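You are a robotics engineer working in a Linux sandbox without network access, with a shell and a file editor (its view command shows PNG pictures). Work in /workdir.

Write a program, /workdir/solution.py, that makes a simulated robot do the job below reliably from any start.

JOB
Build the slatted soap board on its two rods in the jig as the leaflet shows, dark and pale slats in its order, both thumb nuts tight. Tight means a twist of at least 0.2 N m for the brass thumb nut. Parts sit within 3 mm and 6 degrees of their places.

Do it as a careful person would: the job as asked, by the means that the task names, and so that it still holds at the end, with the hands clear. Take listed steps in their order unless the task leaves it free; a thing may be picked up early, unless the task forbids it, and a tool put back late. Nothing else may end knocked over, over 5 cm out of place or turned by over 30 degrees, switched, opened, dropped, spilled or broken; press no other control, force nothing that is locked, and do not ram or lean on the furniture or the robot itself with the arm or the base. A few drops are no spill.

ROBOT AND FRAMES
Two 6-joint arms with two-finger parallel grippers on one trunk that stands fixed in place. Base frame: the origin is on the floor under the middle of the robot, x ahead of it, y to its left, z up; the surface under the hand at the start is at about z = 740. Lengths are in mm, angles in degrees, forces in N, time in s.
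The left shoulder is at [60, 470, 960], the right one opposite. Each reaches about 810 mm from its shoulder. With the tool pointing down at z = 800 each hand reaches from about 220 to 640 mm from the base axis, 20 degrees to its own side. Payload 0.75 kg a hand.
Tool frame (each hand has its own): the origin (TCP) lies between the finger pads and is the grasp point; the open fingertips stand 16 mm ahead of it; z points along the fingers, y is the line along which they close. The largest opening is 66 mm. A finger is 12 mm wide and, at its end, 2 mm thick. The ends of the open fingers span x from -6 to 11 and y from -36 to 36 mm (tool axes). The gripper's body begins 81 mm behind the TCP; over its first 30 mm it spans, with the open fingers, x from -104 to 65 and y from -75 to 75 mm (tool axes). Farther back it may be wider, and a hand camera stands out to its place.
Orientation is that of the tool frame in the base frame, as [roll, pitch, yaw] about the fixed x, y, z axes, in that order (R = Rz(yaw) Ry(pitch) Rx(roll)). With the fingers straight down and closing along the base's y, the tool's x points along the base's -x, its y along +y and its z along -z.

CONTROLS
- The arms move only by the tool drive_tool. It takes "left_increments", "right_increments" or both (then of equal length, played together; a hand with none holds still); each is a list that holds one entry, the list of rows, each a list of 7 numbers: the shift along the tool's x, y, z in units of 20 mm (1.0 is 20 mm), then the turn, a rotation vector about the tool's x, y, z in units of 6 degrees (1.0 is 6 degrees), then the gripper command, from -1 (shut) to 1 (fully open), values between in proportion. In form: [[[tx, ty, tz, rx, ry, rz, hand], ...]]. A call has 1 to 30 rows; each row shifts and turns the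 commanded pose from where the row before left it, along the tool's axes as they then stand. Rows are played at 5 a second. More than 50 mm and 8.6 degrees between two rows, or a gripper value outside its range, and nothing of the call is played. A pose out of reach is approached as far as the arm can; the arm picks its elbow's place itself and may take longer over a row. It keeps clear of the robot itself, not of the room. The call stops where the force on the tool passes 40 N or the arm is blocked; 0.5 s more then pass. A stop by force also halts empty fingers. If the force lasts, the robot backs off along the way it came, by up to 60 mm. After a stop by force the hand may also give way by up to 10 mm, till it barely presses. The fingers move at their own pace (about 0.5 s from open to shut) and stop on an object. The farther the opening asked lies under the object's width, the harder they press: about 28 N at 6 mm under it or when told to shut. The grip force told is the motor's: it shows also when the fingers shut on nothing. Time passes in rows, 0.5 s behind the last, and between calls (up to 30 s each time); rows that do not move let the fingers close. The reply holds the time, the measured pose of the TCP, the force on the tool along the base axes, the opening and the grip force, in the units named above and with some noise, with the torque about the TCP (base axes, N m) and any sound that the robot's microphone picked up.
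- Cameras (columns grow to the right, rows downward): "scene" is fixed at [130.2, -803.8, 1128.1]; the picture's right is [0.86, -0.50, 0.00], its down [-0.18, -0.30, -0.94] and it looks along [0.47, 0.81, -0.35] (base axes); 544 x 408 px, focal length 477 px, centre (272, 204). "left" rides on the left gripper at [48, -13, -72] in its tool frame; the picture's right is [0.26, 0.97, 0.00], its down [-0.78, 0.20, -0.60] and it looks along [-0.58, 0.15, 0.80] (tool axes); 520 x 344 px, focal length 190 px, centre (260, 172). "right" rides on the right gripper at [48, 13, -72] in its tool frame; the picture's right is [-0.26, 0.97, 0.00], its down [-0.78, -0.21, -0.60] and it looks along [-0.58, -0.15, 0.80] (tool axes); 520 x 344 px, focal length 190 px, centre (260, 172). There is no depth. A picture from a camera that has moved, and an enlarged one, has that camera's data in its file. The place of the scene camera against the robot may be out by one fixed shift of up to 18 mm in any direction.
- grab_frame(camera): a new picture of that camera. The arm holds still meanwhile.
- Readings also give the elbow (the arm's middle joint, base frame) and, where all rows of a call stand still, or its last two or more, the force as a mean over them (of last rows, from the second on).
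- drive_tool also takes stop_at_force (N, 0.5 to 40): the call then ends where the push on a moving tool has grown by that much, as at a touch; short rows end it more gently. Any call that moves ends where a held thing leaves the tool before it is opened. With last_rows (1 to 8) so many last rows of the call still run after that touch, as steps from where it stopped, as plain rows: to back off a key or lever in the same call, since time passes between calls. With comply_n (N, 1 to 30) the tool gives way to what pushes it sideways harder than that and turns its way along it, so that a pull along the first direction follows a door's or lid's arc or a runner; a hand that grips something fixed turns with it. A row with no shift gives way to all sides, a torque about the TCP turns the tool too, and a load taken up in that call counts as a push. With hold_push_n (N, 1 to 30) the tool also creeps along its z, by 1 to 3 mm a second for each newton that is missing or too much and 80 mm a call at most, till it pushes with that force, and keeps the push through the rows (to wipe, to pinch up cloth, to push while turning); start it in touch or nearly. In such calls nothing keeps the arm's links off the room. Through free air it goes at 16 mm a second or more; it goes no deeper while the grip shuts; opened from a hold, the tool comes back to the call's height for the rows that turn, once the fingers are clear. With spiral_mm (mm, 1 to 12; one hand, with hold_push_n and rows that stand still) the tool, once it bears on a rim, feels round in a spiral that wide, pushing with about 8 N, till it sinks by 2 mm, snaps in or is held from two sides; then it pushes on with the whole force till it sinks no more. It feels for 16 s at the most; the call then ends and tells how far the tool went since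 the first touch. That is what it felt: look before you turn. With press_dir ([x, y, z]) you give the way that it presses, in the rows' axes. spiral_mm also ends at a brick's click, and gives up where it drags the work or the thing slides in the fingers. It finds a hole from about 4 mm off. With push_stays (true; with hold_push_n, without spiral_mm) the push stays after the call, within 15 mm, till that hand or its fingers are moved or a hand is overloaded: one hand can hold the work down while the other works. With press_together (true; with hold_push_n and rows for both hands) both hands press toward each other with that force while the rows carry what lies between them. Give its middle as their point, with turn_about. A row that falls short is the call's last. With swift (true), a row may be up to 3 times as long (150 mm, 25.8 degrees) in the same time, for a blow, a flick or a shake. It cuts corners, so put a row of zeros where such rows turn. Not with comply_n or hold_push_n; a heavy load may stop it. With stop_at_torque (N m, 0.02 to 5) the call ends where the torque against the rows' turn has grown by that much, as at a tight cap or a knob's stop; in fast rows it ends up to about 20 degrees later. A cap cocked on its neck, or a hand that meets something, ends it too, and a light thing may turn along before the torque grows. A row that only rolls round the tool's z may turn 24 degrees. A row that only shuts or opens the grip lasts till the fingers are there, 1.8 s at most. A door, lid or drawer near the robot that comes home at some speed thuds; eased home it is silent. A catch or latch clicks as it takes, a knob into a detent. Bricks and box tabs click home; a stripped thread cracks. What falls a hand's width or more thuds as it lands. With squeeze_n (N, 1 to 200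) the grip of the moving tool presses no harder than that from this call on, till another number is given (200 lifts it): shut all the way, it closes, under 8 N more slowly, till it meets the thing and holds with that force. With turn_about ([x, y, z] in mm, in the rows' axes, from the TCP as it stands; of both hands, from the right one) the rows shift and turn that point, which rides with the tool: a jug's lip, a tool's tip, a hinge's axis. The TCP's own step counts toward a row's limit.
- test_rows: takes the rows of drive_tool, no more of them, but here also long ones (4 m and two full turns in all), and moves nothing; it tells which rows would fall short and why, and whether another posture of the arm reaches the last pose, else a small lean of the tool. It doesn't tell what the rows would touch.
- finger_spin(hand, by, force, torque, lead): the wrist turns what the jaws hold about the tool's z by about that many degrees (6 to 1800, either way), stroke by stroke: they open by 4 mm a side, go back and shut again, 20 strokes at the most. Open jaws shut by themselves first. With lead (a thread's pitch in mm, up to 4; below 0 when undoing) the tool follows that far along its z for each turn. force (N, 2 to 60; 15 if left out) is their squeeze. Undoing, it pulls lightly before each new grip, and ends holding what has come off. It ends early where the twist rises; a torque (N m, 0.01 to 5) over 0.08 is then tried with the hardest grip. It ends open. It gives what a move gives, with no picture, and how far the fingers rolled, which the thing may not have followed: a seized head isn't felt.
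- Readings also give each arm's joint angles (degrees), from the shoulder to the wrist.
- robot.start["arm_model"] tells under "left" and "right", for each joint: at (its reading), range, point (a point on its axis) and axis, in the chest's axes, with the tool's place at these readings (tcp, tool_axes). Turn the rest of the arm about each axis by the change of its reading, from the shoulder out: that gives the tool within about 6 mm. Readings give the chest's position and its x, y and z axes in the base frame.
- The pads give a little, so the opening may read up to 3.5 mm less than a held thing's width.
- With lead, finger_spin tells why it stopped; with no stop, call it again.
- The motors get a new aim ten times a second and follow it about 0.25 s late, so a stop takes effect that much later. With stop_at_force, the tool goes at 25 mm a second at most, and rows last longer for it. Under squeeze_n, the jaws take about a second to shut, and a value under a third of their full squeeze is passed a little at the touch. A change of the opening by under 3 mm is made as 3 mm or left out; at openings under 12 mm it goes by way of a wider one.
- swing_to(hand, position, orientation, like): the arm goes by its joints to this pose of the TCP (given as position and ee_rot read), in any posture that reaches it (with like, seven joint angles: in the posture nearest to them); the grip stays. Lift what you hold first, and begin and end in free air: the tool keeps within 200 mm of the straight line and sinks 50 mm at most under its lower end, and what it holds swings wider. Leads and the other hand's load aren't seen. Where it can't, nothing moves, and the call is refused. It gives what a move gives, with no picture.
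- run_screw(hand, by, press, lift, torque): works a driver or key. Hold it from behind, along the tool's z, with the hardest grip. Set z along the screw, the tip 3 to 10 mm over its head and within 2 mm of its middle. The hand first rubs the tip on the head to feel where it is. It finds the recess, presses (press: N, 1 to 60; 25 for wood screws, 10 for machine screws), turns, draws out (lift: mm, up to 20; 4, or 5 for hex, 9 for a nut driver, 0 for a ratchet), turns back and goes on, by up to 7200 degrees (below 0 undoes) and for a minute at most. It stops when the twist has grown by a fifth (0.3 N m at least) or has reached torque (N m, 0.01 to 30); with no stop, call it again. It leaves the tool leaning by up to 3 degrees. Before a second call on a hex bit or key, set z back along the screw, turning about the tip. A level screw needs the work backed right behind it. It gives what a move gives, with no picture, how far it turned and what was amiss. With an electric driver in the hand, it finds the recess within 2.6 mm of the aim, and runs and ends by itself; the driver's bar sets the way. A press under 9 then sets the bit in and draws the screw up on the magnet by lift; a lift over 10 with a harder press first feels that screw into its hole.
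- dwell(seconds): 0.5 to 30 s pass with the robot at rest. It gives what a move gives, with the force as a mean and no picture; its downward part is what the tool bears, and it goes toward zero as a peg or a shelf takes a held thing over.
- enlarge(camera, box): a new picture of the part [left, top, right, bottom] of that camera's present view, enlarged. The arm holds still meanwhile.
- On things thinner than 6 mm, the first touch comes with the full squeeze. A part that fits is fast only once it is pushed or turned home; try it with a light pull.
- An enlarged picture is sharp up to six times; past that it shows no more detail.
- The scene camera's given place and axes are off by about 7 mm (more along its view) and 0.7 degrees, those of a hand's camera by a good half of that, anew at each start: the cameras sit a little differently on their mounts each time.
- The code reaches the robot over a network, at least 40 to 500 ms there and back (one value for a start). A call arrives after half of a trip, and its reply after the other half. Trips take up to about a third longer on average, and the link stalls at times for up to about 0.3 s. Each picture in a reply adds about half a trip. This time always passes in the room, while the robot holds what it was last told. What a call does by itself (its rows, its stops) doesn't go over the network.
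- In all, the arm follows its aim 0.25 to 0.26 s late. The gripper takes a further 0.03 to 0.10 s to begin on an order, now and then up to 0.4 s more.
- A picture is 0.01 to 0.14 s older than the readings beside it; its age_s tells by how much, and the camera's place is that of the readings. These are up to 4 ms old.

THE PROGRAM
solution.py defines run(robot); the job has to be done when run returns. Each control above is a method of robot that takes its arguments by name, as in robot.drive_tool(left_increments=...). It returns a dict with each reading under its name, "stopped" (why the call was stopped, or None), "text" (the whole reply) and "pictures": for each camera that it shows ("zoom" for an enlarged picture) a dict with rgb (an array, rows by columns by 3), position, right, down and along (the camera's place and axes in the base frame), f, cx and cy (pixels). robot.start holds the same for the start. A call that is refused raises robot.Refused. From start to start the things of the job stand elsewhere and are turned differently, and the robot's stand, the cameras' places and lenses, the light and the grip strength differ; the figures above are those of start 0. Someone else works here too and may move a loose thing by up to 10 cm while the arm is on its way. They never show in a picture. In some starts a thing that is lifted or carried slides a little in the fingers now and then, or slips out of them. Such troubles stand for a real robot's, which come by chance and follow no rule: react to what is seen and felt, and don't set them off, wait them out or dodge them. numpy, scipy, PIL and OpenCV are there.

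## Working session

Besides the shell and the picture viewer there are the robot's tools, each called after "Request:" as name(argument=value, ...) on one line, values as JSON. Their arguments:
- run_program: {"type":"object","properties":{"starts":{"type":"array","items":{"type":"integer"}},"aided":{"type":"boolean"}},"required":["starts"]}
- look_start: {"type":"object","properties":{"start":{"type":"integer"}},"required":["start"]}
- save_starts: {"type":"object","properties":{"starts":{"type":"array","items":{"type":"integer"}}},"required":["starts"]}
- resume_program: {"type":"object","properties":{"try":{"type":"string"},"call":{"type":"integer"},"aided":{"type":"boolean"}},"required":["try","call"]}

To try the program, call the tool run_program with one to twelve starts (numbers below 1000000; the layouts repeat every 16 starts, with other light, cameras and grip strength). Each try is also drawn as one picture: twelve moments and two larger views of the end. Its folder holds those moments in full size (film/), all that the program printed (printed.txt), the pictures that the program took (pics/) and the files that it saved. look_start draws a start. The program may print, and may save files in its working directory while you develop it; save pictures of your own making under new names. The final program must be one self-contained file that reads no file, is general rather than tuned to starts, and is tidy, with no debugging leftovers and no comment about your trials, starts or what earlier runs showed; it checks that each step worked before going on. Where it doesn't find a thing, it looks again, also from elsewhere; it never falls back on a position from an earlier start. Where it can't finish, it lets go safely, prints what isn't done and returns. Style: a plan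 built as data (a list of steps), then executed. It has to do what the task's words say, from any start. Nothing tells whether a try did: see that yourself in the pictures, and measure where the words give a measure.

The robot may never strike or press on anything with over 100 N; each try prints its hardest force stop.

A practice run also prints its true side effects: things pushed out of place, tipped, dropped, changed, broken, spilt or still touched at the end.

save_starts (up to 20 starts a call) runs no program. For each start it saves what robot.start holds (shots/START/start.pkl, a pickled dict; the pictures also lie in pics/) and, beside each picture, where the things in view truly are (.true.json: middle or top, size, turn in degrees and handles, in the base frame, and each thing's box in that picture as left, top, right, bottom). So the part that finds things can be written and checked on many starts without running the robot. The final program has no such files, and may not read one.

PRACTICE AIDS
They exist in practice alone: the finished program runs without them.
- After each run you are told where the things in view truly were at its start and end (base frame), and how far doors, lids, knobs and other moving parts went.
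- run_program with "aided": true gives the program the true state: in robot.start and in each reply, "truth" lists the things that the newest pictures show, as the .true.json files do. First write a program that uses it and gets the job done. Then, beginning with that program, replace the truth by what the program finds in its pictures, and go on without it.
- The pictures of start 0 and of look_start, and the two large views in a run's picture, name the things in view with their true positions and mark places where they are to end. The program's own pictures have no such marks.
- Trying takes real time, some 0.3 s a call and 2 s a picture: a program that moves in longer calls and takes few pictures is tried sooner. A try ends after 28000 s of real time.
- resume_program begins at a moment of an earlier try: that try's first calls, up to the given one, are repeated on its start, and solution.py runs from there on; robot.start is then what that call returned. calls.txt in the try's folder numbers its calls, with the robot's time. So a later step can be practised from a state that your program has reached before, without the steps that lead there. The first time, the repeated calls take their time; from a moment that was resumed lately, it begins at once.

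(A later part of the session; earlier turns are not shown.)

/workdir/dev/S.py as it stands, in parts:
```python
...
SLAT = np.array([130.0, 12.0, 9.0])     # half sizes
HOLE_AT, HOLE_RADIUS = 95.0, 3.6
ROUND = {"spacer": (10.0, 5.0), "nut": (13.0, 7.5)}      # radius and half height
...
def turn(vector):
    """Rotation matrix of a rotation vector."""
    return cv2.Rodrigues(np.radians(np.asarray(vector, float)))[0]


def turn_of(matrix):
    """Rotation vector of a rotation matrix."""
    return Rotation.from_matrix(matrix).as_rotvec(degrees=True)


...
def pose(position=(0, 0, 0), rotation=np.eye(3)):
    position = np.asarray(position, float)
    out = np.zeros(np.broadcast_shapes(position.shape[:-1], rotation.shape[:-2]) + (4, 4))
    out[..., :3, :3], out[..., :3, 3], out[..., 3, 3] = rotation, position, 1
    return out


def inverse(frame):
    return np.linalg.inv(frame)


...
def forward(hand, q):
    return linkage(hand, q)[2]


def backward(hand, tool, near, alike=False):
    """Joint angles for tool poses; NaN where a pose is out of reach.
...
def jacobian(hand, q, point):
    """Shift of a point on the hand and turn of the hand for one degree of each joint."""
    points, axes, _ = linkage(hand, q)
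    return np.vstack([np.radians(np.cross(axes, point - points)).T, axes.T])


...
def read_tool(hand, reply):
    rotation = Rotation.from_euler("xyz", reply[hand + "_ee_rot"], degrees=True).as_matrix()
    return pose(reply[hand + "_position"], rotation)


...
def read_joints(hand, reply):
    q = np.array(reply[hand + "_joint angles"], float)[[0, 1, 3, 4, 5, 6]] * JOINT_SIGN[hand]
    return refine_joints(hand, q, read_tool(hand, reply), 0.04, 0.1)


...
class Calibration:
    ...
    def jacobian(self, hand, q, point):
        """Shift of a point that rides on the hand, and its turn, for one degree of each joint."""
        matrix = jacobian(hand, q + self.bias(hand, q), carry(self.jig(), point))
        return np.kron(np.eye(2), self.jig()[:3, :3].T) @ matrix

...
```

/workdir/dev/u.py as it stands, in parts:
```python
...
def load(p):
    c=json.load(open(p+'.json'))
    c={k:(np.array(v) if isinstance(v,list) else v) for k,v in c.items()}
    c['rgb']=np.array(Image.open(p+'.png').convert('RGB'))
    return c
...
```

```bash
cd /workdir/dev; sed -i 's/HOLE_AT, HOLE_RADIUS = 95.0, 3.6/HOLE_AT, HOLE_RADIUS = 95.0, 3.85/' ../src/10_base.py; cat e2.py; python3 - <<'EOF'
from S import *
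import pickle,glob
np.set_printoptions(precision=2,suppress=True,linewidth=200,floatmode='fixed',sign=' ')
f=glob.glob('../runs/008*/log.pkl'); print(f)
L,N=pickle.load(open(f[0],'rb')); cmd=None; k=0
for name,a,r in L:
    if name=='swing_to' and a['hand']=='right': cmd=pose(a['position'],Rotation.from_euler('xyz',a['orientation'],degrees=True).as_matrix())
    elif name=='drive_tool' and 'right_increments' in a:
        for row in np.array(a['right_increments'][0]): cmd=cmd@pose(row[:3]*20,turn(row[3:6]*6))
    else: continue
    q=read_joints('right',r); c=backward('right',cmd,q); T=forward('right',q); J=jacobian('right',q,T[:3,3])
    tau=np.degrees(J[:3].T@np.array(r['right_contact_force']))/1000+J[3:].T@np.array(r['right_wrist_torque'])
    k+=1
    if k==3: q0=q.copy()
    if 3<=k<45: print(name[:2],'c',c-q0,'q',q-q0,'tau',tau)
EOF
```

```text
def job(R):
    c=Cell(R); c.park('left'); arm=c.arms['right']; rng=np.random.default_rng(0)
    home=np.array([0,-130,960.]); c.hover(arm,home,0); q0=arm.q.copy(); base=arm.aim(q0)
    def centre(tag):
        out=[]
        for s in (1,-1):
            cm=base+s*np.array([.8,1.6,1.2,1.2,1,1.2]); arm.play([cm]*2); out.append(arm.q-cm)
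        print(tag,'mid',(out[0]+out[1])/2,'half',(out[1]-out[0])/2)
    centre('first')
    for k in range(2):
        c.hover(arm,np.array([-150,-330,860.]),90); c.hover(arm,np.array([80,-250,860.]),-30); c.travel(arm,q0); centre('trip')
    arm.take_command(); centre('sync')
    arm.play([base]); x=np.zeros(6); W=np.array([.2,.8,.35,.3,.2,.3]); v=np.ones(6)
    for k in range(44):
        v=np.where(abs(x)>W+.45,-np.sign(x),v); x=x+v*rng.uniform(0,.3,6)*[.6,1.5,1,1,1,1]*(k%4!=3)
        arm.play([base+x]); R.notes.append((x.copy(),arm.q-base))
run=guarded(job)
['../runs/008_start3/log.pkl']
dr c [-0.07 -0.68 -1.05 -0.37 -0.04 -0.25] q [ 0.00  0.00  0.00  0.00  0.00  0.00] tau [-0.29  1.41  2.09  0.34 -0.54 -0.01]
dr c [ 0.76  0.87  0.30  0.99  0.98  1.06] q [ 0.77  0.88  1.01  0.87  1.06  1.50] tau [-0.07 -1.98 -1.57 -0.56 -0.03 -0.10]
dr c [-0.84 -2.33 -2.10 -1.41 -1.02 -1.34] q [-0.81 -0.96 -0.93 -0.97 -0.84 -1.52] tau [-0.01  2.99  1.56  0.57  0.40  0.10]
dr c [ -54.04  -11.48   38.16 -101.90  104.31  -13.17] q [ -54.21  -11.09   38.26 -102.19  104.61  -13.55] tau [-0.24 -0.15 -0.93  0.04 -0.16 -0.07]
dr c [-13.92  14.82  -4.64 -10.13  -0.17  25.08] q [-13.86  15.78  -4.16  -9.75  -0.22  25.03] tau [-0.50  1.33  2.28  0.41 -0.70 -0.04]
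dr c [ 0.01 -0.76 -0.63 -0.12 -0.08  0.09] q [-0.08 -0.16  0.44  0.09  0.36 -0.09] tau [-0.67  0.70  0.64  0.03 -0.18  0.03]
dr c [ 0.76  0.87  0.30  0.99  0.98  1.06] q [ 0.47  1.12  0.72  1.02  0.79  0.87] tau [-0.39 -0.85  0.47 -0.11 -0.51 -0.05]
dr c [-0.84 -2.33 -2.10 -1.41 -1.02 -1.34] q [-1.10 -0.82 -1.47 -1.03 -1.11 -1.73] tau [ 0.42  1.72 -0.51  0.20  0.91  0.08]
dr c [ -53.96  -11.45   38.29 -101.84  104.12  -12.91] q [ -53.94  -11.19   38.90 -101.90  103.99  -13.14] tau [ 0.43  0.28  1.13 -0.16  0.19  0.02]
dr c [-13.96  14.88  -4.75 -10.22  -0.11  25.14] q [-14.01  15.91  -4.35 -10.07  -0.10  25.25] tau [ 0.32 -0.23 -1.02 -0.01  0.34  0.12]
dr c [ 0.03 -0.74 -0.67 -0.09 -0.06  0.05] q [ 0.25  0.49 -0.17 -0.34 -0.04  0.57] tau [ 0.84  0.14 -1.87 -0.31  1.06 -0.09]
dr c [ 0.76  0.87  0.30  0.99  0.98  1.06] q [ 0.54  1.28  0.51  0.89  0.97  1.16] tau [-0.38 -1.91 -1.62 -0.60 -0.03 -0.09]
dr c [-0.84 -2.33 -2.10 -1.41 -1.02 -1.34] q [-1.16 -0.81 -0.94 -0.85 -0.41 -1.74] tau [ 0.05  2.46  1.33  0.44  0.34  0.07]
sw c [-1.22 -1.73 -1.56 -0.82 -0.45 -1.89] q [-1.18 -0.85 -0.95 -0.82 -0.44 -1.79] tau [-0.04  0.53 -0.47 -0.02  0.39  0.02]
dr c [ 0.76  0.87  0.30  0.99  0.98  1.06] q [ 0.83  1.08  0.58  0.83  0.87  1.06] tau [ 0.21 -1.46 -1.43 -0.34  0.10 -0.04]
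dr c [-0.84 -2.33 -2.10 -1.41 -1.02 -1.34] q [-0.73 -0.66 -1.46 -0.93 -1.17 -1.43] tau [ 0.47  2.38  0.88  0.52  0.67  0.06]
dr c [-0.04 -0.73 -0.90 -0.21 -0.02 -0.14] q [-0.07 -0.63 -0.54 -0.24 -0.16  0.05] tau [-0.01 -1.62 -0.76 -0.27 -0.25 -0.02]
dr c [ 0.07 -0.61 -0.89 -0.20  0.22  0.13] q [-0.01 -0.31 -0.52  0.06 -0.07 -0.13] tau [-0.85 -0.52  1.40  0.03 -1.04 -0.01]
dr c [ 0.18 -0.29 -0.73  0.08  0.46  0.13] q [ 0.22 -0.05 -0.52 -0.00 -0.00  0.46] tau [-0.10 -1.37 -0.61 -0.22 -0.33 -0.01]
dr c [ 0.34 -0.27 -0.51  0.13  0.72  0.29] q [ 0.29  0.08 -0.32  0.16  0.52  0.29] tau [-0.12 -1.14 -1.37 -0.50  0.14 -0.12]
dr c [ 0.34 -0.27 -0.51  0.13  0.72  0.29] q [ 0.28  0.07 -0.25  0.19  0.66  0.29] tau [ 0.33 -1.24 -1.64 -0.39  0.33 -0.07]
dr c [ 0.45 -0.10 -0.21  0.43  0.52  0.49] q [ 0.39  0.11  0.29  0.23  0.72  0.76] tau [-0.25 -1.34 -1.15 -0.35  0.10 -0.00]
dr c [ 0.57  0.08 -0.17  0.64  0.36  0.58] q [ 0.49  0.33  0.34  0.40  0.49  0.92] tau [-0.25 -0.74  0.57 -0.06 -0.43 -0.06]
dr c [ 0.66  0.48  0.11  0.53  0.19  0.68] q [ 0.54  0.58  0.37  0.46  0.30  1.02] tau [ 0.18 -1.73 -1.30 -0.33  0.30 -0.05]
dr c [ 0.66  0.48  0.11  0.53  0.19  0.68] q [ 0.51  0.70  0.38  0.49  0.34  0.95] tau [ 0.38 -1.63 -1.24 -0.21  0.29 -0.03]
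dr c [ 0.64  0.85 -0.12  0.46 -0.07  0.66] q [ 0.54  1.05  0.34  0.75  0.12  0.75] tau [-0.53 -0.71  1.00 -0.06 -0.72 -0.07]
dr c [ 0.58  0.78 -0.26  0.22 -0.14  0.65] q [ 0.54  1.24  0.30  0.75 -0.34  0.79] tau [-1.49  0.64  3.03  0.36 -1.60  0.09]
dr c [ 0.51  0.70 -0.29  0.05 -0.23  0.44] q [ 0.52  1.23  0.26  0.20 -0.30  0.71] tau [ 0.11 -0.47 -0.39  0.08 -0.07  0.07]
dr c [ 0.51  0.70 -0.29  0.05 -0.23  0.44] q [ 0.54  1.22  0.32  0.08 -0.24  0.83] tau [ 0.00 -0.47 -0.37 -0.00 -0.11  0.05]
dr c [ 0.43  0.27 -0.44 -0.08 -0.42  0.15] q [ 0.55  1.22  0.20  0.21 -0.55  0.19] tau [-0.33  1.52  2.38  0.33 -0.68 -0.04]
dr c [ 0.26  0.06 -0.66 -0.23 -0.58 -0.09] q [ 0.58  1.18  0.02 -0.12 -0.74  0.09] tau [-0.34  1.79  2.06  0.50 -0.38  0.06]
dr c [ 0.19 -0.27 -0.88 -0.51 -0.61 -0.31] q [ 0.44  1.20 -0.20 -0.45 -0.81 -0.12] tau [-0.52  2.17  2.08  0.46 -0.30  0.03]
dr c [ 0.19 -0.27 -0.88 -0.51 -0.61 -0.31] q [ 0.40  1.18 -0.32 -0.42 -0.74 -0.14] tau [ 0.67  1.81  0.34  0.30  0.56 -0.00]
dr c [ 0.16 -0.71 -1.14 -0.75 -0.76 -0.38] q [ 0.14  0.97 -0.51 -0.34 -0.75 -0.58] tau [ 0.29  2.60  1.05  0.45  0.47  0.04]
dr c [ 0.02 -1.12 -1.22 -0.92 -0.62 -0.66] q [ 0.17  0.88 -0.97 -0.72 -1.05 -0.68] tau [ 0.70  2.64  0.42  0.25  0.78 -0.04]
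dr c [ 0.01 -1.45 -1.41 -0.92 -0.41 -0.66] q [ 0.15  0.34 -0.93 -0.67 -0.91 -0.67] tau [ 0.68  2.65  1.06  0.34  0.34 -0.07]
dr c [ 0.01 -1.45 -1.41 -0.92 -0.41 -0.66] q [ 0.15  0.34 -0.99 -0.65 -0.95 -0.71] tau [ 0.77  2.51  0.97  0.35  0.35 -0.06]
dr c [-0.05 -1.65 -1.70 -1.09 -0.33 -0.74] q [ 0.09 -0.15 -1.02 -0.98 -0.48 -0.81] tau [ 1.20  1.90 -0.37  0.22  0.94 -0.02]
dr c [-0.21 -1.75 -1.73 -1.01 -0.15 -0.90] q [-0.03 -0.19 -1.02 -0.84 -0.34 -0.93] tau [ 0.69  1.85 -0.26  0.14  0.69 -0.00]
dr c [-0.36 -2.00 -1.65 -0.88  0.09 -0.71] q [-0.12 -0.22 -1.05 -0.87 -0.25 -0.93] tau [ 0.37  1.90 -0.19  0.07  0.66 -0.01]
dr c [-0.36 -2.00 -1.65 -0.88  0.09 -0.71] q [-0.12 -0.20 -1.13 -0.87 -0.35 -0.87] tau [ 0.80  2.04  0.15  0.22  0.57 -0.04]
dr c [-0.43 -1.59 -1.63 -0.64  0.22 -0.46] q [-0.23 -0.25 -1.08 -0.67 -0.09 -0.60] tau [ 0.96  1.37  0.02  0.11  0.36 -0.10]
```

```bash
cd /workdir/dev; cat > q1.py <<'EOF'
from S import *
import pickle,glob
np.set_printoptions(precision=2,suppress=True,linewidth=200,floatmode='fixed',sign=' ')
L,N=pickle.load(open('../runs/008_start3/log.pkl','rb')); cmd=None; D=[]
for name,a,r in L:
    if name=='swing_to' and a['hand']=='right': cmd=pose(a['position'],Rotation.from_euler('xyz',a['orientation'],degrees=True).as_matrix())
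    elif name=='drive_tool' and 'right_increments' in a:
        for row in np.array(a['right_increments'][0]): cmd=cmd@pose(row[:3]*20,turn(row[3:6]*6))
    else: continue
    D.append((cmd.copy(),read_joints('right',r),read_tool('right',r),np.array(r['right_joint angles'])[[0,1,3,4,5,6]],r))
D=D[-45:]
def res(f): 
    e=np.array([q-backward('right',f(c),q) for c,q,*_ in D]); return e.std(0)
print('none',res(lambda c:c))
for s in (.2,.25,.5,1,2):
    print('euler',s,res(lambda c:pose(c[:3,3],Rotation.from_euler('xyz',np.round(Rotation.from_matrix(c[:3,:3]).as_euler('xyz',degrees=True)/s)*s,degrees=True).as_matrix())))
print('quat',res(lambda c:pose(c[:3,3],Rotation.from_quat(np.round(Rotation.from_matrix(c[:3,:3]).as_quat(),2)).as_matrix())))
for c,q,T,raw,r in D[:30]:
    d=inverse(c)@T; print('dp',T[:3,3]-c[:3,3],'dr',turn_of(d[:3,:3]),'c',backward('right',c,q),'raw',raw,'raw-q',raw-q)
print(D[0][4]['text'])
EOF
python3 q1.py
```

```text
none [ 0.16  0.58  0.21  0.20  0.23  0.20]
euler 0.2 [ 0.16  0.59  0.22  0.20  0.27  0.24]
euler 0.25 [ 0.17  0.58  0.22  0.22  0.26  0.24]
euler 0.5 [ 0.15  0.58  0.31  0.35  0.34  0.34]
euler 1 [ 0.24  0.64  0.34  0.51  0.58  0.68]
euler 2 [ 0.37  0.65  0.63  1.06  0.90  1.25]
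quat [ 0.23  0.62  0.40  0.64  0.58  0.77]
dp [-1.09 -1.83 -3.19] dr [-0.42 -0.36 -0.02] c [ 46.04  11.56  98.05 145.41 -50.51  63.60] raw [ 46.00  11.70  98.40 145.30 -50.60  63.80] raw-q [-0.02  0.03 -0.01 -0.08  0.05  0.01]
dp [-1.61 -2.38 -5.49] dr [-0.62 -0.77 -0.32] c [ 46.16  11.68  98.07 145.42 -50.27  63.88] raw [ 46.10  12.00  98.40 145.70 -50.60  63.60] raw-q [ 0.02  0.01 -0.04  0.02 -0.04 -0.02]
dp [-1.27 -1.95 -3.52] dr [-0.68 -0.46  0.05] c [ 46.27  12.01  98.23 145.70 -50.02  63.88] raw [ 46.30  12.20  98.40 145.50 -50.50  64.20] raw-q [-0.01 -0.05 -0.03 -0.12 -0.01 -0.00]
dp [-0.62 -1.54 -4.26] dr [-0.51 -0.47 -0.17] c [ 46.42  12.02  98.45 145.75 -49.77  64.04] raw [ 46.40  12.40  98.60 145.80 -50.00  64.00] raw-q [ 0.03  0.03 -0.03  0.02 -0.03 -0.04]
dp [-0.72 -1.34 -4.56] dr [-0.41 -0.47 -0.17] c [ 46.42  12.02  98.45 145.75 -49.77  64.04] raw [ 46.40  12.40  98.60 145.80 -49.90  64.00] raw-q [ 0.03  0.04 -0.10 -0.01 -0.07 -0.04]
dp [-0.67 -1.69 -4.39] dr [-0.33 -0.26 -0.11] c [ 46.53  12.20  98.75 146.05 -49.97  64.24] raw [ 46.50  12.40  99.20 145.80 -49.80  64.50] raw-q [ 0.03 -0.01 -0.04 -0.05 -0.04 -0.01]
dp [-0.61 -2.15 -4.76] dr [-0.46 -0.30 -0.08] c [ 46.66  12.37  98.79 146.26 -50.13  64.33] raw [ 46.60  12.60  99.30 145.90 -50.00  64.70] raw-q [ 0.02 -0.03  0.01 -0.12 -0.00  0.03]
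dp [ 0.04 -1.42 -2.25] dr [-0.21 -0.15  0.25] c [ 46.74  12.77  99.07 146.16 -50.30  64.43] raw [ 46.60  12.90  99.30 146.10 -50.10  64.70] raw-q [-0.03  0.02 -0.02  0.02  0.09 -0.07]
dp [ 0.14 -1.52 -3.25] dr [-0.25 -0.24  0.16] c [ 46.74  12.77  99.07 146.16 -50.30  64.43] raw [ 46.60  13.00  99.30 146.10 -50.10  64.70] raw-q [ 0.00  0.01 -0.03 -0.01  0.05  0.01]
dp [-1.33 -1.44 -4.70] dr [-0.19 -0.58  0.07] c [ 46.73  13.15  98.83 146.08 -50.56  64.41] raw [ 46.60  13.30  99.30 146.30 -50.30  64.50] raw-q [-0.02 -0.05  0.01 -0.07  0.07  0.00]
dp [-2.98 -2.32 -7.96] dr [-0.63 -1.15  0.08] c [ 46.67  13.08  98.70 145.84 -50.63  64.39] raw [ 46.60  13.50  99.30 146.30 -50.70  64.50] raw-q [-0.02 -0.03  0.05 -0.08  0.13 -0.04]
dp [-2.26 -1.94 -7.95] dr [-0.65 -0.88 -0.11] c [ 46.60  12.99  98.67 145.67 -50.72  64.19] raw [ 46.60  13.50  99.30 145.70 -50.80  64.50] raw-q [-0.00 -0.02  0.09 -0.12 -0.01  0.04]
dp [-2.26 -1.94 -8.05] dr [-0.65 -0.78 -0.11] c [ 46.60  12.99  98.67 145.67 -50.72  64.19] raw [ 46.60  13.50  99.30 145.70 -50.80  64.50] raw-q [-0.03 -0.01  0.02 -0.00 -0.07 -0.08]
dp [ -3.44  -1.56 -12.28] dr [-0.90 -1.35 -0.57] c [ 46.52  12.56  98.52 145.54 -50.91  63.89] raw [ 46.60  13.50  99.20 145.80 -51.00  63.90] raw-q [-0.03 -0.02  0.04 -0.04  0.04 -0.04]
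dp [ -4.20  -0.58 -13.70] dr [-0.99 -1.35 -0.80] c [ 46.35  12.35  98.29 145.39 -51.07  63.66] raw [ 46.60  13.50  98.90 145.50 -51.20  63.70] raw-q [-0.06  0.02 -0.07 -0.00  0.03 -0.14]
dp [ -3.72  -1.01 -16.54] dr [-1.25 -1.58 -0.94] c [ 46.27  12.02  98.08 145.11 -51.10  63.44] raw [ 46.50  13.50  98.80 145.20 -51.20  63.60] raw-q [-0.03  0.00  0.05  0.03  0.10 -0.03]
dp [ -3.12  -0.61 -15.64] dr [-1.11 -1.49 -0.85] c [ 46.27  12.02  98.08 145.11 -51.10  63.44] raw [ 46.50  13.50  98.60 145.10 -51.20  63.60] raw-q [ 0.01  0.03 -0.04 -0.11  0.03 -0.00]
dp [ -2.51  -1.57 -18.40] dr [-1.18 -1.88 -0.95] c [ 46.24  11.59  97.81 144.87 -51.25  63.37] raw [ 46.20  13.30  98.40 145.20 -51.20  63.20] raw-q [-0.02  0.04 -0.04 -0.08  0.04  0.03]
dp [ -2.15  -0.55 -18.91] dr [-1.51 -1.88 -1.04] c [ 46.10  11.17  97.73 144.71 -51.11  63.09] raw [ 46.20  13.10  98.00 144.90 -51.50  63.00] raw-q [-0.05 -0.08  0.01 -0.00  0.04 -0.07]
dp [ -2.94  -1.45 -18.72] dr [-1.56 -1.97 -0.98] c [ 46.09  10.84  97.55 144.70 -50.90  63.08] raw [ 46.20  12.70  98.00 144.90 -51.40  63.00] raw-q [-0.03  0.07 -0.03 -0.05 -0.00 -0.08]
dp [ -2.84  -1.35 -18.42] dr [-1.56 -1.97 -0.98] c [ 46.09  10.84  97.55 144.70 -50.90  63.08] raw [ 46.20  12.60  98.00 144.90 -51.40  63.00] raw-q [-0.04 -0.04  0.03 -0.07  0.04 -0.04]
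dp [ -2.78  -1.11 -17.11] dr [-1.23 -1.65 -1.10] c [ 46.03  10.65  97.26 144.53 -50.82  63.01] raw [ 46.20  12.20  97.90 144.60 -50.90  62.90] raw-q [ 0.03  0.05 -0.03 -0.04  0.07 -0.04]
dp [ -3.20  -0.93 -17.93] dr [-1.26 -1.77 -1.09] c [ 45.87  10.55  97.22 144.62 -50.64  62.85] raw [ 46.10  12.20  97.90 144.70 -50.80  62.80] raw-q [ 0.05  0.10 -0.03 -0.08  0.02 -0.02]
dp [ -2.92  -0.75 -19.04] dr [-1.49 -1.82 -1.46] c [ 45.73  10.29  97.31 144.74 -50.40  63.03] raw [ 45.90  12.10  97.90 144.70 -50.70  62.80] raw-q [-0.06  0.02 -0.00 -0.05  0.03 -0.02]
dp [ -2.82  -0.75 -18.74] dr [-1.55 -1.82 -1.38] c [ 45.73  10.29  97.31 144.74 -50.40  63.03] raw [ 45.90  12.10  97.90 144.70 -50.70  62.80] raw-q [-0.07  0.01  0.08 -0.05  0.14 -0.08]
dp [ -2.70  -0.95 -14.96] dr [-1.23 -1.43 -1.16] c [ 45.65  10.70  97.32 144.99 -50.27  63.28] raw [ 45.80  12.10  97.90 144.90 -50.60  63.20] raw-q [-0.06  0.06  0.02 -0.05 -0.02  0.05]
dp [ -2.03  -0.52 -12.91] dr [-1.12 -1.12 -0.92] c [ 45.65  10.87  97.34 145.18 -50.19  63.49] raw [ 45.80  12.10  97.80 144.90 -50.40  63.60] raw-q [-0.08  0.00  0.04 -0.08  0.06 -0.01]
dp [ -1.29   0.59 -10.95] dr [-0.67 -0.85 -0.48] c [ 45.48  10.92  97.60 145.20 -50.08  63.62] raw [ 45.60  12.00  97.90 145.10 -50.00  63.90] raw-q [-0.05 -0.01 -0.03  0.01 -0.01 -0.06]
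dp [ -1.19   0.29 -10.85] dr [-0.82 -0.86 -0.40] c [ 45.48  10.92  97.60 145.20 -50.08  63.62] raw [ 45.60  12.00  97.90 145.00 -50.10  64.00] raw-q [-0.07 -0.04  0.04 -0.02  0.06 -0.09]
dp [-1.87  1.20 -8.42] dr [-0.57 -0.66 -0.72] c [ 45.32  11.15  97.71 145.50 -49.98  63.68] raw [ 45.60  12.00  97.90 145.30 -50.10  63.80] raw-q [-0.04 -0.00 -0.04 -0.02 -0.03 -0.00]
time_s: 54.0
left_position: [408.2, 332.8, 990.3]
left_ee_rot: [-179.7, -36.7, -0.8]
left_contact_force: [-0.5, 1.2, -1.0]
left_wrist_torque: [-0.06, -0.12, -0.09]
left_opening: 65.9
left_gripper_force: 0.1
left_joint angles: [30.8, -13.2, 0.0, 125.8, 150.7, -38.4, 48.6]
left_elbow: [50.9, 474.9, 1266.0]
right_position: [453.9, -188.4, 976.0]
right_ee_rot: [177.6, -35.3, 0.8]
right_contact_force: [-1.4, -0.8, 3.6]
right_wrist_torque: [-0.16, 0.0, -0.09]
right_opening: 65.9
right_gripper_force: 0.1
right_joint angles: [46.0, 11.7, 0.0, 98.4, 145.3, -50.6, 63.8]
right_elbow: [143.2, -384.0, 1242.0]
right joints allow a turn about the tool's z of: [110.0, -240.0]
chest position: [0.1, -0.1, 960.0]
chest axes: [[1.0, 0.0, 0.0], [0.0, 1.0, 0.0], [0.0, 0.0, 1.0]]
```

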